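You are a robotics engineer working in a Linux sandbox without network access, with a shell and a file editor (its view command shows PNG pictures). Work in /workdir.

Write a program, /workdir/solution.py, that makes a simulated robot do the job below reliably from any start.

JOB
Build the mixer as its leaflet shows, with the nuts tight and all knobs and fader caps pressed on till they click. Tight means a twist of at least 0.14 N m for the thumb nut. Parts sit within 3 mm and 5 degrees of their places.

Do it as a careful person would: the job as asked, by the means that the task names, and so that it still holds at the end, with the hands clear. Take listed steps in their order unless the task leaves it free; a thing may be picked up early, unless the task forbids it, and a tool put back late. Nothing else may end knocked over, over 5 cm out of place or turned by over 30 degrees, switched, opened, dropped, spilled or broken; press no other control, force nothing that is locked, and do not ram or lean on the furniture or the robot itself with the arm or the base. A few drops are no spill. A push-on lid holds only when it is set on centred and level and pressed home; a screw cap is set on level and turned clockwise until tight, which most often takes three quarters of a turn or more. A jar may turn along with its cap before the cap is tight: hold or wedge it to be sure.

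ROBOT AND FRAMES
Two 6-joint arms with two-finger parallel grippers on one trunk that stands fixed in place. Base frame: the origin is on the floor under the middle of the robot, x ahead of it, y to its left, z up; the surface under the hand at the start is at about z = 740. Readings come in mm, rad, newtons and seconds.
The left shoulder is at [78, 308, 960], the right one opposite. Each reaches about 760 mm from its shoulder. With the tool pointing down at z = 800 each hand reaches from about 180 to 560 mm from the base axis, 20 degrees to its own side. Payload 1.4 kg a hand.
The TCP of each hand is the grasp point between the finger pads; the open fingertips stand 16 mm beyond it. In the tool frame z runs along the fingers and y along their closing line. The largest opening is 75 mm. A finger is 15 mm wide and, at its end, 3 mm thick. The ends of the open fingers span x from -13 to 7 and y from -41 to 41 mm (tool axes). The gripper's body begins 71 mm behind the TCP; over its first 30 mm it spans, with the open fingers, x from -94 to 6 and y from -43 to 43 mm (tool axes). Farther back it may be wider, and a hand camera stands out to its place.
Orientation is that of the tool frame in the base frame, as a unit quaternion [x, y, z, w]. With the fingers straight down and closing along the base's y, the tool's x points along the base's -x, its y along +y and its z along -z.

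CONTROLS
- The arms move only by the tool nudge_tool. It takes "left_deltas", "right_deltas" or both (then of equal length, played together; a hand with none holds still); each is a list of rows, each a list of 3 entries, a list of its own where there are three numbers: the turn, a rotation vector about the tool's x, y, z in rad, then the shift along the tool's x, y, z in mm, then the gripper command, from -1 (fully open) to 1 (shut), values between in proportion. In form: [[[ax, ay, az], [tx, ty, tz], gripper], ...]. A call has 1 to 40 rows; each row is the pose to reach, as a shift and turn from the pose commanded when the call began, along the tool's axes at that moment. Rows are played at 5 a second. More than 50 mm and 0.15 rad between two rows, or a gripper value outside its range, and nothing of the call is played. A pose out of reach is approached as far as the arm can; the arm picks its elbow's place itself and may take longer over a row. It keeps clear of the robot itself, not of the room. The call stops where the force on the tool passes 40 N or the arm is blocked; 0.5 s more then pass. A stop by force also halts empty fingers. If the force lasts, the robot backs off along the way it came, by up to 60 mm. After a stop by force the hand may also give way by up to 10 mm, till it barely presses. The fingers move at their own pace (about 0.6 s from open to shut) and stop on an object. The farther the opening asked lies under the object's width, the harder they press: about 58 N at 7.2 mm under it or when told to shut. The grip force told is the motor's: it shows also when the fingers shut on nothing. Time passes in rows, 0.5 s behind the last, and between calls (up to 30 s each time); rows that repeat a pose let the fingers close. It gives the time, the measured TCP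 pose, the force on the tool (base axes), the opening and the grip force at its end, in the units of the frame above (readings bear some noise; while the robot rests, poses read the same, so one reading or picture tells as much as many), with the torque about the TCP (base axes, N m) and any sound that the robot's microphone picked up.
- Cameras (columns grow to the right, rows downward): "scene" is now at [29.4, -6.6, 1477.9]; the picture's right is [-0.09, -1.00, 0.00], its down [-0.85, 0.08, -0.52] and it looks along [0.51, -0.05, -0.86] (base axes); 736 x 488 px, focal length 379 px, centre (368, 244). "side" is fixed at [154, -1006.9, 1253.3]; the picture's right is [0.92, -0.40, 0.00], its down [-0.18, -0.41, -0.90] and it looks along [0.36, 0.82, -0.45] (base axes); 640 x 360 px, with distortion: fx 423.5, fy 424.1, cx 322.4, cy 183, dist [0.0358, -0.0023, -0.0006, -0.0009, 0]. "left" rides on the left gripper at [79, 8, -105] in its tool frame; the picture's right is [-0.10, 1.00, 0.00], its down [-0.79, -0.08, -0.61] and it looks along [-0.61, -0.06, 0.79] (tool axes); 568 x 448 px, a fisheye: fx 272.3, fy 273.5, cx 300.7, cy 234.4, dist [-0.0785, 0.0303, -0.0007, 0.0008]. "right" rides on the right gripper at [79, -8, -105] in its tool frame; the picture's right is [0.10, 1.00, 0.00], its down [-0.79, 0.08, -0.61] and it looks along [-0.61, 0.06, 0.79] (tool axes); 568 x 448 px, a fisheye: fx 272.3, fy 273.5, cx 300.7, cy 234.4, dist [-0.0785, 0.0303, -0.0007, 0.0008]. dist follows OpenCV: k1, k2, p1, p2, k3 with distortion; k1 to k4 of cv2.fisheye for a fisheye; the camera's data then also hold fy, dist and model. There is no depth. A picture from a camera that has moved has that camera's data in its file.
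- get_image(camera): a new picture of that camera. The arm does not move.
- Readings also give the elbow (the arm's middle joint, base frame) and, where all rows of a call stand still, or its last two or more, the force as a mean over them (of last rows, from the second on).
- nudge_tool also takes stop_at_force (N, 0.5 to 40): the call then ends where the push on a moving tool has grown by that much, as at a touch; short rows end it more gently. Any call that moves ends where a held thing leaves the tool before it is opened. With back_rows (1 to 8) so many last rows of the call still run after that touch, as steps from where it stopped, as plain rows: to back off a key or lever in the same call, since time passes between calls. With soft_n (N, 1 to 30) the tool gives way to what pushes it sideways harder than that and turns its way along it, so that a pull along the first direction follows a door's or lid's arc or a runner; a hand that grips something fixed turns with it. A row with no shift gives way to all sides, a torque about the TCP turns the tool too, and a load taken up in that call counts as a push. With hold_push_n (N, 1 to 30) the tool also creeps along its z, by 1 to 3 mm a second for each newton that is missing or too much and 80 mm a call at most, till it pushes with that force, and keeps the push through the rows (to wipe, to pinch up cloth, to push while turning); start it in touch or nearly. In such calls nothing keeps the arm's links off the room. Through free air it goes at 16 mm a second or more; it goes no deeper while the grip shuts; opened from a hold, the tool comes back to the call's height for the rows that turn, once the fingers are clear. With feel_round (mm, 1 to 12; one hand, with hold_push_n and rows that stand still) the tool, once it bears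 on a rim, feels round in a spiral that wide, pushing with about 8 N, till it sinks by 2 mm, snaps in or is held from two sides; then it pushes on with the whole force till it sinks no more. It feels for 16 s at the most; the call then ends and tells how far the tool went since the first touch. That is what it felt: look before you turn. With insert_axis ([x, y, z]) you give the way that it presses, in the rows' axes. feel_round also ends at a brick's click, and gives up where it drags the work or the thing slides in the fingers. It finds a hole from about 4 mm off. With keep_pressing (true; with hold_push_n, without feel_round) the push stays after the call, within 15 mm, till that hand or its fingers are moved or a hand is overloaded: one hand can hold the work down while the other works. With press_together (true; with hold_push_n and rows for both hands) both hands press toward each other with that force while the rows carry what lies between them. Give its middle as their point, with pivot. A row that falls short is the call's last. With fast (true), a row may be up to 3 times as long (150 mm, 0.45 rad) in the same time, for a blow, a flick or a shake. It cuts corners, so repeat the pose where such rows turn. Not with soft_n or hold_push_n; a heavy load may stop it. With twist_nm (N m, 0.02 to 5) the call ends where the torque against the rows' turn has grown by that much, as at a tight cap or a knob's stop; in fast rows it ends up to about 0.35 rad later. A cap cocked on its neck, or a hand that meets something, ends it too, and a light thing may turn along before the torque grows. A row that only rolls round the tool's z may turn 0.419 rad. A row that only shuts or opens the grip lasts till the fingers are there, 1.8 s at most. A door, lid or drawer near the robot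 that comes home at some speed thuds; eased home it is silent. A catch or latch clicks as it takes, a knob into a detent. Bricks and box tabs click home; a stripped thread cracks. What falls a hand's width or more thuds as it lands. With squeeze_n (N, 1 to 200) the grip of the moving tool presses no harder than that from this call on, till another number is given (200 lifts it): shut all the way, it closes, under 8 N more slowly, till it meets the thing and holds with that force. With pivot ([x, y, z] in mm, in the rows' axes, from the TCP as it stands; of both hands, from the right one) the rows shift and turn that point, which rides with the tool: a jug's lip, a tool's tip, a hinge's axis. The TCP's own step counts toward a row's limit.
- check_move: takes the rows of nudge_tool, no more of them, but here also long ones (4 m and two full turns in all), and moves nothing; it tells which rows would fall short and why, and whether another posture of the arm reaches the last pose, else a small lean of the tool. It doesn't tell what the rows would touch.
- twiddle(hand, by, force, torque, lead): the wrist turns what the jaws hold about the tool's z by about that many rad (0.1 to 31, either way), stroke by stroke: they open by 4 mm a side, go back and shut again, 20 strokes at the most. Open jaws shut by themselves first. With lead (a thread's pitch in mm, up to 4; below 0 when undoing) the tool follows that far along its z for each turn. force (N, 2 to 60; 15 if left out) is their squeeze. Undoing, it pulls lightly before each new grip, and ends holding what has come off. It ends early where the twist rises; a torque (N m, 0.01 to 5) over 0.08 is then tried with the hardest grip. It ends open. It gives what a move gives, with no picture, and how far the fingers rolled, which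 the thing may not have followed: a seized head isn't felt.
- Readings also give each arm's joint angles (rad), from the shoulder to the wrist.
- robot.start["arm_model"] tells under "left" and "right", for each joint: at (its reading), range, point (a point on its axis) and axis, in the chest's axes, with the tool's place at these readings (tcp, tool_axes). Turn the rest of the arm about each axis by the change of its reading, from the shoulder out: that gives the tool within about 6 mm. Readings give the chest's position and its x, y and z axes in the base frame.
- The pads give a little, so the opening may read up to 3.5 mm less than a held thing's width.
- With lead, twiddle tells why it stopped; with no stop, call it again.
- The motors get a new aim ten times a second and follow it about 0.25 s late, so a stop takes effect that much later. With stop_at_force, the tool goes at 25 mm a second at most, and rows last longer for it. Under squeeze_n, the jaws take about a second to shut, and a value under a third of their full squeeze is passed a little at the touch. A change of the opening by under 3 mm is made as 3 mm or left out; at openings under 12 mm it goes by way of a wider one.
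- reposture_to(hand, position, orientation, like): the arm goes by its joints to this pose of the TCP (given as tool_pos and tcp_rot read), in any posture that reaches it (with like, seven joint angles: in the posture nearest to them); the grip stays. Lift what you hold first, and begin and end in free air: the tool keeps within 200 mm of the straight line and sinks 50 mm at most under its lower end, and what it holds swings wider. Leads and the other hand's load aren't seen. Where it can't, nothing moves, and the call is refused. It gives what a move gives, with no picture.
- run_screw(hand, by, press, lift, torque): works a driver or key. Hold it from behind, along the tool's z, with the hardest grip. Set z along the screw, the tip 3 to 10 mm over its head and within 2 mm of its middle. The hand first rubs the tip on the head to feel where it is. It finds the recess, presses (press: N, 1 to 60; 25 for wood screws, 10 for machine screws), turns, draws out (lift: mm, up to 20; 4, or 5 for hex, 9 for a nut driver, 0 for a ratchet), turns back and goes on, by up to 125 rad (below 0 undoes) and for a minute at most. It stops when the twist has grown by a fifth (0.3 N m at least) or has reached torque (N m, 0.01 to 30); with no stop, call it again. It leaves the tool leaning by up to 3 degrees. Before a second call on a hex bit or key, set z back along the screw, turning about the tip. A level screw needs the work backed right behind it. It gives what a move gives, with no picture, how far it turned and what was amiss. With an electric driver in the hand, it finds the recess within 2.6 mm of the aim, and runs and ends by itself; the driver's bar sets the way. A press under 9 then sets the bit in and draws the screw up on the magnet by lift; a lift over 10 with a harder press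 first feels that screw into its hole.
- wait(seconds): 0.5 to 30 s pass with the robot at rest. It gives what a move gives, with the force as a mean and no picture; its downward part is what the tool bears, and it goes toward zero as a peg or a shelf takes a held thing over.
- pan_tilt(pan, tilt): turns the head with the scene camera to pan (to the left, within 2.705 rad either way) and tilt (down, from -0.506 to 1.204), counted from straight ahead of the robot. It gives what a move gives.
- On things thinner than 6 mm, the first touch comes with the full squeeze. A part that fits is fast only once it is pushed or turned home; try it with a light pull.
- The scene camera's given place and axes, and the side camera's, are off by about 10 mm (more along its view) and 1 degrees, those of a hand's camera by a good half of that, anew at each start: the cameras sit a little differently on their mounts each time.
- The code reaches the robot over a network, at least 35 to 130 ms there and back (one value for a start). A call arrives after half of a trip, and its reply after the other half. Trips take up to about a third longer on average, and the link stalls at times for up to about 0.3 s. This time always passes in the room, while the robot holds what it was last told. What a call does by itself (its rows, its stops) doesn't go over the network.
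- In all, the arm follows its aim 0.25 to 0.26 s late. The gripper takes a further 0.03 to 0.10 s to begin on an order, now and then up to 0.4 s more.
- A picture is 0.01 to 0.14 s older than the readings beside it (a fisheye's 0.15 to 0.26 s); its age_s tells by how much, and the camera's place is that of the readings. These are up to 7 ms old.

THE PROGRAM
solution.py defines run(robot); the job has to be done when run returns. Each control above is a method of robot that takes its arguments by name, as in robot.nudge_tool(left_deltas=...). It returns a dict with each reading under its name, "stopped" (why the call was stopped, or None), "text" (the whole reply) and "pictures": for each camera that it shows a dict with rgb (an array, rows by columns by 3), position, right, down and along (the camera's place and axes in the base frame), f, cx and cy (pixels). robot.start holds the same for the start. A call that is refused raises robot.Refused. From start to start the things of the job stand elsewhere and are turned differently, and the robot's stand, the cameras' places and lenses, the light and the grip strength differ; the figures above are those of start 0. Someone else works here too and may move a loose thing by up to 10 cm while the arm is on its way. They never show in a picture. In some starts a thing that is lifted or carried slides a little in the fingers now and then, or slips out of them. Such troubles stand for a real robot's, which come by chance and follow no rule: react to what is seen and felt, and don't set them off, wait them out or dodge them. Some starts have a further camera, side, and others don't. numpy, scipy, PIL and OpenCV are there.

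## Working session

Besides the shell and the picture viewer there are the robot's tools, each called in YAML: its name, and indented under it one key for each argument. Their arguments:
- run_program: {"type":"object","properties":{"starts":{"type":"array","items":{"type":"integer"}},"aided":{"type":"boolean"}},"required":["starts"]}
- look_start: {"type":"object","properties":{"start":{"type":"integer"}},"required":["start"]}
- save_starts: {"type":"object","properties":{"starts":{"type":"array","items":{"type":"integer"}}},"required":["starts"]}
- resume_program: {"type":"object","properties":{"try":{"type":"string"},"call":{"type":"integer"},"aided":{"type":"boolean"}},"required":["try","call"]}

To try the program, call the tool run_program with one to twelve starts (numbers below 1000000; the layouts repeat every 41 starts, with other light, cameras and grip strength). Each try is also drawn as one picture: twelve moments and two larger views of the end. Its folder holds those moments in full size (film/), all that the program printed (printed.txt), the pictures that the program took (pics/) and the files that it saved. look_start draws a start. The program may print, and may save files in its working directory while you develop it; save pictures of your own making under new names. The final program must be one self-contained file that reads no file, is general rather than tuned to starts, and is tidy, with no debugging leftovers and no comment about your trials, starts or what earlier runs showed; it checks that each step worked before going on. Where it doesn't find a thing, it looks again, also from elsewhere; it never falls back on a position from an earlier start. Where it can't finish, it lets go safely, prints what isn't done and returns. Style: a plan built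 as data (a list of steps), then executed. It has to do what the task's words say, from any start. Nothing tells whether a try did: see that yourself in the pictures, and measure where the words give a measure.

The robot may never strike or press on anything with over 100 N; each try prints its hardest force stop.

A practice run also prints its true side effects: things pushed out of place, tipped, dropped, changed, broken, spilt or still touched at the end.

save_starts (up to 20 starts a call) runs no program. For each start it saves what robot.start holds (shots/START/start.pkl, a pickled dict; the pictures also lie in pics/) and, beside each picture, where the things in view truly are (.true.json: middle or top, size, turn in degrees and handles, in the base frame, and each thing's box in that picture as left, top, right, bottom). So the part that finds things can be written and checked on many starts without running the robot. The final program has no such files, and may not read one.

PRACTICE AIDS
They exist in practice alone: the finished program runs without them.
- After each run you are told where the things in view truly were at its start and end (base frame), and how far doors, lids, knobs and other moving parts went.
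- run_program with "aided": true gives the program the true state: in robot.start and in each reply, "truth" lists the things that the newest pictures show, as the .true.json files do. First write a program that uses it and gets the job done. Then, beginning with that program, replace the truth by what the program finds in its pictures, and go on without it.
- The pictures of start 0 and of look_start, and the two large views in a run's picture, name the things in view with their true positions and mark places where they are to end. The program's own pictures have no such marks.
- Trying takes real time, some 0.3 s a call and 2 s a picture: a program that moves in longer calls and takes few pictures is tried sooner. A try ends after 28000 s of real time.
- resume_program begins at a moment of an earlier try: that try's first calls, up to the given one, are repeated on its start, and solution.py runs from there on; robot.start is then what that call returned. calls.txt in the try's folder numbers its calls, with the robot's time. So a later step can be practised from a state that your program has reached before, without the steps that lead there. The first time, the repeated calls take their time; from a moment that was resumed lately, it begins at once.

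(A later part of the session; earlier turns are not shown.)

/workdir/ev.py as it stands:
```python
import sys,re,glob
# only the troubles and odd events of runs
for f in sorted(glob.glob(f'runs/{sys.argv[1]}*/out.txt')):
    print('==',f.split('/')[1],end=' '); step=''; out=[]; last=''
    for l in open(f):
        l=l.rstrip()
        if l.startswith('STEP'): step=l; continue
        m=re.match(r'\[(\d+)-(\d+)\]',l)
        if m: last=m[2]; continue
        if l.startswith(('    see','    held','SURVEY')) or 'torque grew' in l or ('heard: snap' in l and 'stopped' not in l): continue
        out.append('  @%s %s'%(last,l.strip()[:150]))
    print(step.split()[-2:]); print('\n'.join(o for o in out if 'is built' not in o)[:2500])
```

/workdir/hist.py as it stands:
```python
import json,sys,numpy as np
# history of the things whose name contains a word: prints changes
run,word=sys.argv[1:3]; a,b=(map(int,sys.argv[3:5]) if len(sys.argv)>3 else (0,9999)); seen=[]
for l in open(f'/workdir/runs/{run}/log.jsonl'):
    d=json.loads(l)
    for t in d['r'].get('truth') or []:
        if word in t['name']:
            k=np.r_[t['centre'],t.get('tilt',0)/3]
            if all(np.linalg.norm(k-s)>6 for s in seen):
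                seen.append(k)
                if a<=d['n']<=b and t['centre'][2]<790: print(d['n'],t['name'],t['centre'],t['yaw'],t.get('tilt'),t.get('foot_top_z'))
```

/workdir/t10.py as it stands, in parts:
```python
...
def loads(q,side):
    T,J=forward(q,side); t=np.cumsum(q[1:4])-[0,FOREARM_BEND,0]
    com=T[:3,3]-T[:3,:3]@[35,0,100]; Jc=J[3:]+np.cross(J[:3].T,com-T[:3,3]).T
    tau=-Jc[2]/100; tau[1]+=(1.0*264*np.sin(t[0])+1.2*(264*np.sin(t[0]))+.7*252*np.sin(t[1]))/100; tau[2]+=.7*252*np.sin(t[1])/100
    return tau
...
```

run_program:
  starts: [64,65,99,83,98,84]
  aided: true

```text
start 64: the program ran to its end; ended at 2080 s after 1067 calls; force stops 0; side effects: none; picture: runs/055_start64/film.png
truly, at the start (base frame, mm): mixer case middle [588.0, 44.0, 770.0], turned -88.0 degrees; channel card middle [607.0, 397.0, 776.0], turned -92.0 degrees; channel card middle [602.0, 265.0, 776.0], turned -92.0 degrees; channel card middle [605.0, 353.0, 776.0], turned -92.0 degrees; main card middle [604.0, 309.0, 776.0], turned -92.0 degrees; faceplate middle [600.0, -323.0, 758.0], turned 170.0 degrees; thumb nut middle [376.0, 434.0, 746.0], turned 166.0 degrees; thumb nut middle [559.0, 515.0, 746.0], turned 4.0 degrees; thumb nut middle [534.0, -171.0, 746.0], turned 41.0 degrees; thumb nut middle [352.0, -18.0, 746.0], turned -135.0 degrees; red knob middle [351.0, 114.0, 749.0], turned 152.0 degrees; red knob middle [334.0, 278.0, 749.0], turned -102.0 degrees; red knob middle [436.0, 39.0, 749.0], turned 115.0 degrees; blue knob middle [485.0, 283.0, 749.0], turned 65.0 degrees; blue knob middle [376.0, -271.0, 749.0], turned 24.0 degrees; blue knob middle [405.0, -3.0, 749.0], turned 164.0 degrees
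truly, at the end (base frame, mm): mixer case middle [418.0, 15.0, 770.0], turned -86.0 degrees; channel card middle [413.0, 83.0, 778.0], turned -86.0 degrees; channel card middle [420.0, -8.0, 778.0], turned -86.0 degrees; channel card middle [416.0, 38.0, 778.0], turned -86.0 degrees; main card middle [422.0, -54.0, 778.0], turned -86.0 degrees; faceplate middle [418.0, 16.0, 808.0], turned -86.0 degrees; thumb nut middle [334.0, 120.0, 799.0], turned 150.0 degrees; thumb nut middle [486.0, 131.0, 799.0], turned -41.0 degrees; thumb nut middle [350.0, -101.0, 799.0], turned -10.0 degrees; thumb nut middle [501.0, -91.0, 799.0], turned -177.0 degrees; red knob middle [465.0, 87.0, 803.0], turned 109.0 degrees; red knob middle [468.0, 42.0, 803.0], turned -54.0 degrees; red knob middle [471.0, -4.0, 803.0], turned -18.0 degrees; blue knob middle [427.0, 84.0, 803.0], turned 38.0 degrees; blue knob middle [430.0, 39.0, 803.0], turned 162.0 degrees; blue knob middle [434.0, -7.0, 803.0], turned 108.0 degrees
The mixer is built.

start 65: the program ran to its end; ended at 1988 s after 1013 calls; force stops 0; side effects: none; picture: runs/055_start65/film.png
truly, at the start (base frame, mm): mixer case middle [541.0, -95.0, 770.0], turned 91.0 degrees; channel card middle [566.0, 287.0, 776.0], turned -105.0 degrees; channel card middle [531.0, 159.0, 776.0], turned -105.0 degrees; channel card middle [554.0, 244.0, 776.0], turned -105.0 degrees; main card middle [543.0, 202.0, 776.0], turned -105.0 degrees; faceplate middle [578.0, -443.0, 758.0], turned 109.0 degrees; thumb nut middle [284.0, 78.0, 746.0], turned -12.0 degrees; thumb nut middle [325.0, 116.0, 746.0], turned 163.0 degrees; thumb nut middle [385.0, -111.0, 746.0], turned 64.0 degrees; thumb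 nut middle [328.0, -355.0, 746.0], turned -171.0 degrees; red knob middle [328.0, -25.0, 749.0], turned -136.0 degrees; red knob middle [377.0, 138.0, 749.0], turned -96.0 degrees; red knob middle [388.0, -291.0, 749.0], turned -106.0 degrees; blue knob middle [329.0, 34.0, 749.0], turned 124.0 degrees; blue knob middle [373.0, -229.0, 749.0], turned 35.0 degrees; blue knob middle [328.0, 249.0, 749.0], turned -60.0 degrees
truly, at the end (base frame, mm): mixer case middle [421.0, -20.0, 770.0], turned -90.0 degrees; channel card middle [421.0, 48.0, 778.0], turned -90.0 degrees; channel card middle [422.0, -43.0, 778.0], turned -90.0 degrees; channel card middle [421.0, 3.0, 778.0], turned -90.0 degrees; main card middle [422.0, -90.0, 778.0], turned -90.0 degrees; faceplate middle [422.0, -20.0, 808.0], turned -90.0 degrees; thumb nut middle [498.0, -131.0, 799.0], turned -104.0 degrees; thumb nut middle [497.0, 91.0, 799.0], turned -164.0 degrees; thumb nut middle [346.0, -132.0, 799.0], turned 3.0 degrees; thumb nut middle [345.0, 90.0, 799.0], turned -100.0 degrees; red knob middle [474.0, -43.0, 803.0], turned -106.0 degrees; red knob middle [473.0, 49.0, 803.0], turned -51.0 degrees; red knob middle [473.0, 3.0, 803.0], turned -167.0 degrees; blue knob middle [436.0, -43.0, 803.0], turned 34.0 degrees; blue knob middle [435.0, 3.0, 803.0], turned 109.0 degrees; blue knob middle [435.0, 48.0, 803.0], turned -74.0 degrees
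Not done: fader cap 3, last look

start 99: the program ran to its end; ended at 2202 s after 1115 calls; force stops 0; side effects: none; picture: runs/055_start99/film.png
truly, at the start (base frame, mm): mixer case middle [559.0, 60.0, 770.0], turned -91.0 degrees; channel card middle [546.0, 378.0, 776.0], turned -92.0 degrees; channel card middle [542.0, 246.0, 776.0], turned -92.0 degrees; channel card middle [544.0, 334.0, 776.0], turned -92.0 degrees; main card middle [543.0, 290.0, 776.0], turned -92.0 degrees; faceplate middle [632.0, -354.0, 758.0], turned -172.0 degrees; thumb nut middle [389.0, 369.0, 746.0], turned -126.0 degrees; thumb nut middle [570.0, 433.0, 746.0], turned -171.0 degrees; thumb nut middle [417.0, -314.0, 746.0], turned 88.0 degrees; thumb nut middle [460.0, -378.0, 746.0], turned 3.0 degrees; red knob middle [627.0, 451.0, 749.0], turned -26.0 degrees; red knob middle [423.0, 148.0, 749.0], turned 76.0 degrees; red knob middle [421.0, -84.0, 749.0], turned 105.0 degrees; blue knob middle [425.0, 84.0, 749.0], turned 39.0 degrees; blue knob middle [645.0, -167.0, 749.0], turned -52.0 degrees; blue knob middle [384.0, -98.0, 749.0], turned -172.0 degrees
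truly, at the end (base frame, mm): mixer case middle [447.0, -3.0, 770.0], turned -91.0 degrees; channel card middle [448.0, 66.0, 778.0], turned -91.0 degrees; channel card middle [447.0, -27.0, 778.0], turned -91.0 degrees; channel card middle [447.0, 19.0, 778.0], turned -91.0 degrees; main card middle [447.0, -72.0, 778.0], turned -91.0 degrees; faceplate middle [448.0, -4.0, 808.0], turned -91.0 degrees; thumb nut middle [373.0, 108.0, 799.0], turned -173.0 degrees; thumb nut middle [525.0, 107.0, 799.0], turned 159.0 degrees; thumb nut middle [370.0, -114.0, 799.0], turned -169.0 degrees; thumb nut middle [522.0, -115.0, 799.0], turned 53.0 degrees; red knob middle [499.0, -27.0, 803.0], turned -72.0 degrees; red knob middle [500.0, 65.0, 803.0], turned -166.0 degrees; red knob middle [499.0, 19.0, 803.0], turned 134.0 degrees; blue knob middle [462.0, 66.0, 803.0], turned 84.0 degrees; blue knob middle [461.0, -27.0, 803.0], turned -36.0 degrees; blue knob middle [461.0, 19.0, 803.0], turned 98.0 degrees
The mixer is built.

start 83: the program ran to its end; ended at 1878 s after 895 calls; force stops 0; side effects: none; picture: runs/055_start83/film.png
truly, at the start (base frame, mm): mixer case middle [572.0, 108.0, 770.0], turned -79.0 degrees; channel card middle [529.0, 442.0, 776.0], turned -90.0 degrees; channel card middle [528.0, 310.0, 776.0], turned -90.0 degrees; channel card middle [528.0, 398.0, 776.0], turned -90.0 degrees; main card middle [528.0, 354.0, 776.0], turned -90.0 degrees; faceplate middle [541.0, -284.0, 758.0], turned -98.0 degrees; thumb nut middle [703.0, 504.0, 746.0], turned -38.0 degrees; thumb nut middle [343.0, 424.0, 746.0], turned 132.0 degrees; thumb nut middle [374.0, 194.0, 746.0], turned -152.0 degrees; thumb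 nut middle [337.0, -208.0, 746.0], turned -106.0 degrees; red knob middle [327.0, 269.0, 749.0], turned 23.0 degrees; red knob middle [419.0, 278.0, 749.0], turned -171.0 degrees; red knob middle [378.0, -21.0, 749.0], turned 4.0 degrees; blue knob middle [557.0, 506.0, 749.0], turned -95.0 degrees; blue knob middle [590.0, -108.0, 749.0], turned -139.0 degrees; blue knob middle [388.0, 361.0, 749.0], turned 122.0 degrees
truly, at the end (base frame, mm): mixer case middle [408.0, 18.0, 770.0], turned -87.0 degrees; channel card middle [405.0, 87.0, 778.0], turned -87.0 degrees; channel card middle [410.0, -4.0, 778.0], turned -87.0 degrees; channel card middle [407.0, 41.0, 778.0], turned -87.0 degrees; main card middle [411.0, -50.0, 778.0], turned -87.0 degrees; faceplate middle [408.0, 18.0, 808.0], turned -87.0 degrees; thumb nut middle [490.0, -89.0, 799.0], turned -115.0 degrees; thumb nut middle [479.0, 133.0, 799.0], turned 100.0 degrees; thumb nut middle [327.0, 125.0, 799.0], turned -145.0 degrees; thumb nut middle [338.0, -96.0, 799.0], turned -4.0 degrees; red knob middle [459.0, 43.0, 803.0], turned 56.0 degrees; red knob middle [457.0, 89.0, 803.0], turned 148.0 degrees; red knob middle [462.0, -2.0, 803.0], turned 104.0 degrees; blue knob middle [424.0, -4.0, 803.0], turned -152.0 degrees; blue knob middle [421.0, 42.0, 803.0], turned -12.0 degrees; blue knob middle [419.0, 88.0, 803.0], turned 80.0 degrees
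The mixer is built.

start 98: the program ran to its end; ended at 1046 s after 594 calls; force stops 0; side effects: none; picture: runs/055_start98/film.png
truly, at the start (base frame, mm): mixer case middle [589.0, 22.0, 770.0], turned -86.0 degrees; channel card middle [639.0, 361.0, 776.0], turned -95.0 degrees; channel card middle [627.0, 230.0, 776.0], turned -95.0 degrees; channel card middle [635.0, 317.0, 776.0], turned -95.0 degrees; main card middle [631.0, 274.0, 776.0], turned -95.0 degrees; faceplate middle [621.0, -332.0, 758.0], turned -85.0 degrees; thumb nut middle [501.0, 290.0, 746.0], turned 106.0 degrees; thumb nut middle [457.0, 184.0, 746.0], turned 155.0 degrees; thumb nut middle [477.0, -278.0, 746.0], turned 67.0 degrees; thumb nut middle [394.0, -46.0, 746.0], turned -101.0 degrees; red knob middle [701.0, 430.0, 749.0], turned -150.0 degrees; red knob middle [400.0, -115.0, 749.0], turned -134.0 degrees; red knob middle [423.0, 133.0, 749.0], turned 175.0 degrees; blue knob middle [433.0, -61.0, 749.0], turned 65.0 degrees; blue knob middle [434.0, 22.0, 749.0], turned 132.0 degrees; blue knob middle [378.0, 311.0, 749.0], turned 71.0 degrees
truly, at the end (base frame, mm): mixer case middle [438.0, 6.0, 770.0], turned -89.0 degrees; channel card middle [436.0, 75.0, 778.0], turned -89.0 degrees; channel card middle [438.0, -17.0, 778.0], turned -89.0 degrees; channel card middle [437.0, 29.0, 778.0], turned -89.0 degrees; main card middle [439.0, -63.0, 778.0], turned -89.0 degrees; faceplate middle [438.0, 6.0, 808.0], turned -89.0 degrees; thumb nut middle [359.0, 115.0, 799.0], turned 109.0 degrees; thumb nut middle [519.0, 129.0, 801.0], turned 25.0 degrees; thumb nut middle [477.0, -278.0, 746.0], turned 67.0 degrees; thumb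 nut middle [424.0, -242.0, 746.0], turned -116.0 degrees; red knob middle [701.0, 430.0, 749.0], turned -150.0 degrees; red knob middle [365.0, -302.0, 749.0], turned -164.0 degrees; red knob middle [368.0, 192.0, 749.0], turned -170.0 degrees; blue knob middle [365.0, -182.0, 749.0], turned 49.0 degrees; blue knob middle [363.0, -242.0, 749.0], turned 42.0 degrees; blue knob middle [378.0, 311.0, 749.0], turned 71.0 degrees
Not done: thumb nut 2, thumb nut 3, thumb nut 4, red gain knob 1, red gain knob 2, red gain knob 3, blue tone knob 1, blue tone knob 2, blue tone knob 3, black main knob, yellow knob, fader cap 1, fad

start 84: the program ran to its end; ended at 1957 s after 932 calls; force stops 0; side effects: none; picture: runs/055_start84/film.png
truly, at the start (base frame, mm): mixer case middle [616.0, 30.0, 770.0], turned -90.0 degrees; channel card middle [590.0, 401.0, 776.0], turned -85.0 degrees; channel card middle [602.0, 269.0, 776.0], turned -85.0 degrees; channel card middle [594.0, 357.0, 776.0], turned -85.0 degrees; main card middle [598.0, 313.0, 776.0], turned -85.0 degrees; faceplate middle [634.0, -312.0, 758.0], turned -179.0 degrees; thumb nut middle [468.0, 405.0, 746.0], turned 22.0 degrees; thumb nut middle [656.0, 504.0, 746.0], turned 34.0 degrees; thumb nut middle [424.0, -67.0, 746.0], turned -30.0 degrees; thumb nut middle [439.0, 58.0, 746.0], turned 177.0 degrees; red knob middle [477.0, 143.0, 749.0], turned 27.0 degrees; red knob middle [416.0, 12.0, 749.0], turned 112.0 degrees; red knob middle [516.0, -194.0, 749.0], turned -85.0 degrees; blue knob middle [433.0, 236.0, 749.0], turned 107.0 degrees; blue knob middle [448.0, -121.0, 749.0], turned 39.0 degrees; blue knob middle [459.0, 329.0, 749.0], turned 70.0 degrees
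truly, at the end (base frame, mm): mixer case middle [441.0, 12.0, 770.0], turned -86.0 degrees; channel card middle [437.0, 81.0, 778.0], turned -86.0 degrees; channel card middle [443.0, -10.0, 778.0], turned -86.0 degrees; channel card middle [440.0, 35.0, 778.0], turned -86.0 degrees; main card middle [446.0, -57.0, 778.0], turned -86.0 degrees; faceplate middle [441.0, 12.0, 808.0], turned -86.0 degrees; thumb nut middle [358.0, 118.0, 799.0], turned 5.0 degrees; thumb nut middle [525.0, -93.0, 799.0], turned -50.0 degrees; thumb nut middle [373.0, -104.0, 799.0], turned -91.0 degrees; thumb nut middle [510.0, 128.0, 799.0], turned 175.0 degrees; red knob middle [489.0, 84.0, 803.0], turned 150.0 degrees; red knob middle [495.0, -7.0, 803.0], turned -6.0 degrees; red knob middle [492.0, 38.0, 803.0], turned -67.0 degrees; blue knob middle [454.0, 36.0, 803.0], turned 19.0 degrees; blue knob middle [457.0, -10.0, 803.0], turned 119.0 degrees; blue knob middle [451.0, 82.0, 803.0], turned 42.0 degrees
The mixer is built.
```

```bash
cd /workdir; python3 ev.py 055 | grep -v "grip #\|see card" | cut -c1-170
```

```text
== 055_start64 ['#1060', 't2058']
== 055_start65 ['#877', 't1805']
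  @877 fader cap 3: the cap part is out of reach
  @903 fader cap 3: the cap part is out of reach
  @925 fader cap 3: the cap part is out of reach
  @947 fader cap 3: the cap part is out of reach
  @969 fader cap 3: the cap part is out of reach
  @991 fader cap 3: the cap part is out of reach
  @1013 fader cap 3: the cap part is out of reach
  @1013 Not done: fader cap 3, last look
== 055_start83 ['#888', 't1856']
  @115 case in front of the robot: the red part is not where it was
== 055_start84 ['#925', 't1935']
== 055_start98 ['#335', 't645']
  @365 thumb nut 2: the nut part has not stayed on its pin
  @397 thumb nut 2: the nut part is not where it was
  @431 thumb nut 2: the nut part is not where it was
  @481 thumb nut 2: the nut part does not go over its pin
  @522 thumb nut 2: the nut part is not where it was
  @556 thumb nut 2: the nut part is not where it was
  @590 thumb nut 2: the nut part is not where it was
  @594 Not done: thumb nut 2, thumb nut 3, thumb nut 4, red gain knob 1, red gain knob 2, red gain knob 3, blue tone knob 1, blue tone knob 2, blue tone knob
== 055_start99 ['#1108', 't2179']
  @123 case in front of the robot: the cap part is not where it was
```

```bash
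cd /workdir && grep SURVEY runs/055_start65/out.txt | sed -n '1p;2p;3p' | cut -c1-450; sed -n '/STEP thumb nut 2/,$p' runs/055_start98/out.txt | grep -v "    see" | cut -c1-330 | head -42; python3 hist.py 055_start98 nut 330 600; python3 - <<'E'
import json
for l in open('/workdir/runs/055_start98/log.jsonl'):
    d=json.loads(l)
    if 345<=d['n']<=366:
        t=[(t['centre'],t.get('tilt'),t['yaw']) for t in d['r'].get('truth') or [] if 'nut' in t['name'] and t['centre'][0]>480 and t['centre'][2]>780]
        if t and d['call']=='get_image': print(d['n'],t)
E
```

```text
SURVEY #23 case(525.0,-102.3,740.0;90.6) rack(534.5,216.0,740.0;-105.9) plate(560.2,-451.6,740.0;108.8) yellow(378,-44) red(371,-299) nut(369,-116) cap(398,251) red(362,132) red(312,-33) cap(288,-119) blue(355,-235) black(278,-233) blue(314,31) nut(270,71) nut(311,107) nut(313,-362) blue(313,246) cap(359,-503) cap(754,175)
SURVEY #903 case(405.9,-29.5,740.0;-90.3) rack(535.5,210.9,740.0;-105.9) cap(288,-122)
SURVEY #925 case(405.6,-30.0,740.0;-90.4) rack(535.0,210.5,740.0;74.2) cap(288,-122) cap(760,170)
STEP thumb nut 2 #335 t645
[335-341] pick nut(457,179) T(l,-1,w19,tilt8) -> 
[341-346] hover L(op17.6) case (-111.0,76.0,60.5;0.0) 12 2.00 -> (433.5,0.2,740.9;-89.7)
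    held (0.2,3.7,-1.1)
    held (0.5,0.6,-0.1)
    held (-0.8,-0.5,-1.2)
[341-355] thread L(op16.6) nut@-111,76 -> (433.5,0.2,740.9;-89.7)
[360-360] height_on_pin vl (41.2,28.6,293.4;-41.0) nut@-111,76 -> 
[362-362] height_on_pin vl (-5.8,-85.9,254.0;-147.3) nut@-111,76 -> 
[365-365] height_on_pin vr (-1.0,-102.7,239.1;144.0) nut@-111,76 -> 
thumb nut 2: the nut part has not stayed on its pin
[365-366] free_hands -> 
SURVEY #388 case(433.9,-0.8,740.0;-89.8) rack(634.6,284.5,740.0;-96.4) cap(446,249) cap(488,-214) yellow(369,244) nut(469,-285) cap(420,-188) nut(417,-248) red(367,187) blue(359,-187) red(355,-309) blue(354,-246) black(409,-403) blue(380,307) red(708,418) nut(569,74) nut(578,169)
[388-397] pick RAISED Trouble('the nut part is not where it was')
thumb nut 2: the nut part is not where it was
[397-401] free_hands -> 
SURVEY #423 case(433.2,-1.0,740.0;-89.9) rack(634.3,284.0,740.0;83.5) cap(419,-189) cap(446,249) nut(416,-248) cap(487,-214) red(369,185) nut(467,-285) yellow(367,246) blue(380,307) blue(354,-248) red(353,-308) black(411,-404) blue(357,-186) red(706,417) nut(574,129) nut(574,78)
[423-431] pick RAISED Trouble('the nut part is not where it was')
thumb nut 2: the nut part is not where it was
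[431-435] free_hands -> 
SURVEY #457 case(433.2,-1.0,740.0;-89.9) rack(634.6,283.8,740.0;-96.5) cap(446,249) cap(419,-189) cap(486,-214) nut(467,-285) yellow(371,243) nut(414,-249) red(368,186) red(355,-308) blue(381,305) black(411,-402) red(707,417) blue(358,-187) blue(355,-247) nut(373,265) nut(576,122)
[457-463] pick nut(370,243) T(l,1,w19,tilt8) -> 
[463-468] hover L(op16.3) case (-111.0,76.0,60.5;0.0) 12 2.00 -> (432.7,-0.7,740.3;-90.0)
    held (-0.3,1.9,4.8)
    held (-0.6,3.7,4.4)
    held (-3.6,0.9,-5.6)
[463-481] thread RAISED Trouble('the nut part does not go over its pin')
thumb nut 2: the nut part does not go over its pin
[483-491] set_down L(op30.3) (430.0,190.0,740.0;-75.0) -> 
[481-491] put_back L(op30.3) -> 
[481-492] free_hands -> 
SURVEY #514 case(433.1,-0.8,740.0;-90.0) rack(634.8,283.7,740.0;-96.5) yellow(422,190) cap(446,249) cap(418,-188) nut(415,-247) nut(467,-285) cap(486,-213) red(369,186) blue(383,306) red(354,-308) blue(357,-187) black(410,-404) red(706,416) nut(572,132) blue(353,-247) nut(566,73)
[514-522] pick RAISED Trouble('the nut part is not where it was')
thumb nut 2: the nut part is not where it was
[522-526] free_hands -> 
SURVEY #548 case(433.2,-0.8,740.0;-90.0) rack(634.7,283.8,740.0;-96.5) nut(415,-248) cap(419,-188) yellow(421,190) red(369,188) nut(466,-285) cap(486,-214) cap(447,247) red(355,-308) blue(382,305) black(410,-403) red(706,417) blue(353,-247) nut(564,135) blue(356,-189) nut(568,72)
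[548-556] pick RAISED Trouble('the nut part is not where it was')
thumb nut 2: the nut part is not where it was
[556-560] free_hands -> 
SURVEY #582 case(433.2,-0.8,740.0;-90.0) rack(634.7,284.0,740.0;83.5) yellow(422,190) cap(486,-214) nut(467,-284) cap(446,249) cap(418,-188) nut(418,-247) red(368,186) blue(380,304) red(357,-309) blue(353,-248) blue(358,-186) black(411,-404) red(706,418) nut(581,113) nut(567,76)
[582-590] pick RAISED Trouble('the nut part is not where it was')
thumb nut 2: the nut part is not where it was
346 [([511.0, 119.0, 818.0], 0, 155.0)]
349 [([512.0, 122.0, 807.0], 1, 155.0)]
352 [([512.0, 119.0, 807.0], 1, 155.0)]
355 [([505.0, 120.0, 806.0], 8, 146.0)]
360 [([516.0, 127.0, 800.0], 18, 28.0)]
362 [([516.0, 127.0, 800.0], 18, 28.0)]
365 [([516.0, 127.0, 800.0], 18, 28.0)]
```

```bash
cd /workdir; ls; wc -l src/*.py; cat solution.py; cat mk.sh; ls runs | tail -20
```

```text
__pycache__
cal.pkl
crop.py
dv.py
e1.py
ed.py
ev.py
exp1.py
full.py
gs.pkl
gs2.pkl
hist.py
hx.py
ids.sh
kin.py
legs.sh
lg.py
lib.py
mdl.py
mixer.py
mk.sh
mont.py
nh.pkl
nutviews.pkl
o.sh
ob.py
pics
poses.pkl
poses2.pkl
runs
shots
show.py
sm.py
solution.py
src
start0
sv.py
t1.py
t10.py
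t11.py
t12.py
t13.py
t14.py
t15.py
t16.py
t17.py
t18.py
t19.py
t2.py
t20.py
t21.py
t22.py
t23.py
t24.py
t25.py
t26.py
t27.py
t28.py
t29.py
t3.py
t30.py
t31.py
t32.py
t33.py
t34.py
t35.py
t36.py
t37.py
t38.py
t39.py
t4.py
t40.py
t41.py
t42.py
t43.py
t44.py
t45.py
t46.py
t47.py
t48.py
t49.py
t4b.py
t4c.py
t5.py
t50.py
t51.py
t52.py
t53.py
t54.py
t55.py
t56.py
t57.py
t58.py
t59.py
t6.py
t60.py
t61.py
t62.py
t63.py
t64.py
t65.py
t66.py
t67.py
t68.py
t69.py
t7.py
t70.py
t71.py
t72.py
t73.py
t74.py
t75.py
t76.py
t8.py
t9.py
touches.pkl
trk.py
truth.py
v
yb.pkl
   158 src/a_geometry.py
   262 src/b_vision.py
   144 src/c_models.py
   295 src/d_rig.py
   182 src/e_views.py
   237 src/f_bench.py
   415 src/g_planning.py
   377 src/h_work.py
   205 src/i_parts.py
    47 src/j_plan.py
  2322 total
import sys; sys.path.insert(0,'/workdir')
from hx import *
def run(robot):
  with quiet(1):
    M.run(harness(robot))
cat /workdir/src/[a-z]_*.py > /workdir/mixer.py
049_start54
049_start56
049_start57
049_start58
050_start50
050_start59
050_start60
050_start61
050_start62
050_start63
051_start63
052_start63
053_start63
054_start63
055_start64
055_start65
055_start83
055_start84
055_start98
055_start99
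```

```bash
cd /workdir; cat src/i_parts.py; cat src/j_plan.py
```

```text
# ---------------------------------------------------------------- nuts, knobs and caps

HANDOVER = shift(0, -68, PLATE_TOP)  # a free spot on the faceplate that both hands reach
# Where a part is tried on its pin, ahead and aside of where the camera puts the pin, likeliest first.
SEARCH = [(0, 0)] + sorted(((1.2 * (i + j % 2 / 2), 1.0 * j) for i in range(-3, 4) for j in range(-2, 3)),
                           key=lambda offset: np.hypot(offset[0], 1.4 * offset[1]))[:19]
TIGHTENING = (0.22, 0.3)  # N m, at the nut's first stop and at the one that confirms it


class Assembly(Handling):
    """Puts the small parts on the closed mixer."""

    def fetch(self, seat):
        """Takes a part in a grip that suits its seat, by way of the hand-over spot if need be; gives the arm."""
        self.place_case()
        for _ in range(6):
            part, transfer = self.planner.fitting(seat)
            if np.isfinite(transfer.cost):
                self.pick(part, transfer)
                return transfer.arm
            spot = self.bench.place("case") @ HANDOVER
            options = [(part, self.planner.transfer(part, spot)) for part in self.bench.parts if part.kind == seat.kind]
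            part, transfer = min(options, key=lambda option: option[1].cost)
            if np.isfinite(transfer.cost):
                self.pick(part, transfer)
                self.set_down(transfer.arm, spot)
            else:
                self.draw_in(max((part for part, _ in options), key=lambda part: part.weight))
        raise Trouble(f"the {seat.kind} part is out of reach")

    def touch(self, arm, goal, case):
        """Lowers a hand through a goal until its part bears lightly on something, and takes a look.

        Gives the view, the case's pose in it, and the part's pose in the case's frame.
        """
        arm.drop_to(shift(z=4) @ goal)
        for depth in (7, 13):
            arm.move(shift(z=-depth) @ goal, step=2.1, rest=2)
            if gap_between(goal, arm.pose)[5] > 2.5 - depth:
                break
        view = View(arm)
        seen = view.camera @ locate(view.picture, self.bench.model("case") + GROUND, inv(view.camera) @ case,
                                    (0.005, 0.005, 0.01, 2, 2, 1.5), [view.fingers, *view.held], 8, 0, 0, 1).pose
        return view, seen, inv(seen) @ view.tool @ arm.load.pose

    def thread(self, arm, seat):
        """Slips the part in a hand over its pin; gives the case's pose.

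        A first touch beside the hole tells how high the part sits in the fingers, which the camera alone cannot.
        """
        case, pin = self.hover(arm, "case", seat.top, 12, 2.0), seat.top[:3, 3]
        across, make_up = (seat.top @ inv(arm.load.pose))[:3, 1] * [1, 1, 0], np.zeros(3)
        for _ in range(4):
            view, seen, part = self.touch(arm, case @ shift(*4.5 * across + make_up) @ seat.top @ inv(arm.load.pose), case)
            astray = (part[:3, 3] - pin) @ across - 4.5
            make_up -= 0.65 * astray * across
            if abs(astray) < 1.8:
                break
        if abs(astray) > 1.8 or abs(part[2, 3] - pin[2]) > 7:
            raise Trouble(f"the {seat.kind} part does not meet its pin")
        sight = part[:3, 3] + 8 * UP - (inv(seen) @ view.camera)[:3, 3]
        self.refit(view, "case", seen, inv(view.tool) @ seen @ shift(*sight * (pin[2] - part[2, 3]) / sight[2]) @ part)
        goal, levels = seat.top @ inv(arm.load.pose), [0.0]
        for ahead, aside in SEARCH:
            wanted = ahead * np.cross(across, UP) + aside * across
            off = self.touch(arm, case @ shift(*wanted + make_up) @ goal, case)[2][:3, 3] - pin
            if off[2] < np.median(levels) - (1.15 if seat.kind == "nut" else 4):
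                if norm(off[:2]) < 3.5:
                    return case
                break
            levels.append(off[2])
            make_up += 0.7 * np.clip(wanted - off, -2, 2) * [1, 1, 0]
        raise Trouble(f"the {seat.kind} part does not go over its pin")

    def height_on_pin(self, view, case, seat):
        """How far over its seat a picture shows a part, or None. case: the case's pose in the camera's frame."""
        home = case @ seat.home
        others = [view.fingers, (self.bench.model("case", without=seat) + GROUND, case)]
        fits = [Fit(view.picture, PART_MODELS[seat.kind], home, (0.005, 0.005, 0.02, 0.5, 0.5, 8), others, home @ shift(z=z),
                    (4, 3, 2, 2), 2.0) for z in (0, 3, 6)]
        fit = max(fits, key=lambda fit: fit.quality)
        return (inv(home) @ fit.pose)[2, 3] if fit.quality > 0.45 and view.is_coloured_like(seat.kind, fit.pose) else None

    def leave_on_pin(self, arm, seat):
        """Lets go of a part that is on its pin, and looks whether it has stayed there."""
        self.let_go(arm, arm.opening + 13, 85)
        self.bench.fitted.append(seat)
        if self.height_on_pin(*self.look_at_case(arm), seat) is None:
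            if all(self.height_on_pin(*self.look_at_case(other, anew=True), seat) is None for other in self.rig.arms):
                self.bench.fitted.remove(seat)
                raise Trouble(f"the {seat.kind} part has not stayed on its pin")

    def press(self, arm, goal, clicks):
        """Presses down beyond a goal, harder and harder, until the count of clicks has grown."""
        for depth in range(8, 52, 4):
            if self.rig.clicks > clicks or arm.force[2] > 33 or gap_between(goal, arm.pose)[5] < -7:
                break
            if arm.move(shift(z=-depth) @ goal, step=2.1, rest=2)["stopped"]:
                break
        return self.rig.clicks > clicks

    def fit_knob(self, seat):
        """Puts a knob or a fader cap on its pin and presses it on until it clicks."""
        if seat not in self.bench.fitted:
            arm = self.fetch(seat)
            clicks = self.rig.clicks
            case = self.thread(arm, seat)
            seat.fast = self.press(arm, case @ seat.home @ inv(arm.load.pose), clicks)
            self.leave_on_pin(arm, seat)
        if not seat.fast:
            top = seat.home @ shift(z=max(solid.corners[:, 2].max() for solid in PART_MODELS[seat.kind]))
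            arm, hold = self.planner.poke(top)
            self.park(self.rig.other(arm))
            goal = self.hover(arm, "case", top @ hold, 16, 1.0, 0) @ top @ hold
            seat.fast = self.press(arm, goal, self.rig.clicks)
            self.let_go(arm, 0)
        if not seat.fast:
            raise Trouble(f"the {seat.kind} part does not click")

    def fit_nut(self, seat):
        """Starts a thumb nut on its stud, runs it down and tightens it."""
        if seat not in self.bench.fitted:
            arm = self.fetch(seat)
            home = self.thread(arm, seat) @ seat.home
            poses = home @ shift(z=-2) @ turned(np.arange(0, -2.5, -0.13)) @ inv(home) @ arm.pose
            relief = self.bench.obstacles()
            relief[norm(GRID - home[:2, 3], axis=-1) < 16] = PLATE_TOP
            free = (ease(poses, arm.side) > 0) & (clearance(poses, arm.opening + 13, relief) > 0)
            arm.move(*shift(z=-4) @ poses[:max(np.logical_and.accumulate(free).sum(), 1)], twist_nm=0.3)
            self.leave_on_pin(arm, seat)
        self.screw_down(seat)

    def screw_down(self, seat):
        """Turns a nut stroke by stroke until the twist has risen twice running, and looks whether it is down."""
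        arm, hold, angle = self.planner.stroke(seat)
        holds = seat.home @ shift(z=1.5) @ turned(np.linspace(0, -angle, int(angle / 0.135) + 2)) @ hold
        self.park(self.rig.other(arm))
        case = self.hover(arm, "case", holds[0], 22, 1.5, 32)
        arm.lower(case @ holds[0])
        stops = 0
        for _ in range(int(20 * np.pi / angle)):
            aims = [arm.aim_for(T) for T in case @ holds]
            reached = int(np.argmin([norm(gap_between(arm.aim, aim)[:3]) for aim in aims]))
            back = [arm.aim] * 2 + aims[reached::-1] + aims[:1]
            self.rig.play({arm: back + aims[:1] * 2}, [32] * len(back) + [0] * 2, squeeze_n=200)
            if not 14 < arm.opening < 22:
                raise Trouble("the fingers missed the nut")
            reply = self.rig.play({arm: aims + aims[-1:]}, twist_nm=TIGHTENING[stops])
            stops = stops + 1 if "torque grew" in (reply["stopped"] or "") else 0
            if stops == len(TIGHTENING):
                break
        self.let_go(arm, 32, 85)
        height = self.height_on_pin(*self.look_at_case(arm), seat)
        seat.fast = stops == len(TIGHTENING) and height is not None and height < 2.5
        if not seat.fast:
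            raise Trouble("the nut is not tight")

    def inspect(self):
        """Looks the finished mixer over with both hands and takes them out of the way."""
        unseen = list(self.bench.fitted)
        for arm in self.rig.arms:
            view, case = self.look_at_case(arm, anew=True)
            heights = {seat: self.height_on_pin(view, case, seat) for seat in unseen}
            unseen = [seat for seat, height in heights.items() if height is None or height > 3.5]
            self.park(arm)
        if unseen:
            raise Trouble("not seen in place: " + ", ".join(seat.kind for seat in unseen))

    def free_hands(self):
        """Puts down whatever the hands hold and parks them."""
        for arm in self.rig.arms:
            if arm.load:
                self.put_back(arm)
            elif arm.pose[2, 3] < TABLE + CRUISE - 15:
                self.let_go(arm, max(arm.width, min(arm.opening + 13, FULL_OPENING)))
        for arm in self.rig.arms:
            self.park(arm)

    def give_up(self):
        """Frees the hands; what cannot be put back is lowered until it touches, and left there."""
        try:
            self.free_hands()
        except self.rig.setbacks:
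            for arm in self.rig.arms:
                if arm.load:
                    arm.load = None
                    arm.move(shift(z=TABLE + 10 - arm.pose[2, 3]) @ arm.pose, step=4, stop_at_force=15)
                arm.grip(min(arm.opening + 13, FULL_OPENING))
                arm.move(backed(arm.pose, 40), step=10)

    def put_back(self, arm):
        bench, load = self.bench, arm.load
        arm.relax()
        if load.kind == "card":
            self.rest_card(arm, self.planner.rest_for_card(arm))
        elif load.kind == "plate":
            now, place = levelled(arm.pose @ load.pose), bench.place("plate")
            height = OVER_CASE if now[2, 3] > TABLE + 8 else 0.0
            now[2, 3] = TABLE
            paths = [glide(now, place, turn) for turn in turns_between(now, place)]
            self.carry_plate(arm, max(paths, key=lambda path: min(ease(path @ inv(load.pose), arm.side).min(), 0)), height)
            self.leave_plate(arm, place)
        else:
            arm.rise(95)
            self.set_down(arm, self.planner.spot_for(arm))


# ---------------------------------------------------------------- the plan

ROLLS = (0.0, 0.8, -0.8, 0.4, -0.4, 1.2, -1.2)  # the wrists' favourite roll in each attempt at a step, so that no two are alike
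CHANNELS = COLUMNS[:3]


def make_plan():
    """The leaflet's steps: what each is called, the method that does it and that method's arguments."""
    return [
        ("case in front of the robot", Assembly.place_case),
        *[(f"card of channel {k + 1}", Assembly.fit_card, k) for k in range(3)],
        ("main card", Assembly.fit_card, 3),
        ("faceplate", Assembly.fit_plate),
        *[(f"thumb nut {k + 1}", Assembly.fit_nut, Seat("nut", x, y)) for k, (x, y) in enumerate(STUDS)],
        *[(f"red gain knob {k + 1}", Assembly.fit_knob, Seat("red", x, GAIN_ROW)) for k, x in enumerate(CHANNELS)],
        *[(f"blue tone knob {k + 1}", Assembly.fit_knob, Seat("blue", x, TONE_ROW)) for k, x in enumerate(CHANNELS)],
        ("black main knob", Assembly.fit_knob, Seat("black", COLUMNS[3], MAIN_ROW)),
        ("yellow knob", Assembly.fit_knob, Seat("yellow", COLUMNS[3], GAIN_ROW)),
        *[(f"fader cap {k + 1}", Assembly.fit_knob, Seat("cap", x, FADER_ROW)) for k, x in enumerate(CHANNELS)],
        ("last look", Assembly.inspect),
    ]


def carry_out(work, title, action, *arguments):
    """Does one step; after a setback it frees the hands, looks round again and has another go."""
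    for attempt, work.rig.favourite_roll in enumerate(ROLLS):
        try:
            if attempt or work.bench.table is None:
                work.free_hands()
                work.bench.survey()
            action(work, *arguments)
            return True
        except work.rig.setbacks as trouble:
            print(f"{title}: {trouble}")
    return False


def run(robot):
    work, plan = Assembly(robot), make_plan()
    for done, step in enumerate(plan):
        if not carry_out(work, *step):
            work.give_up()
            print("Not done:", ", ".join(title for title, *_ in plan[done:]))
            return
    print("The mixer is built.")
```

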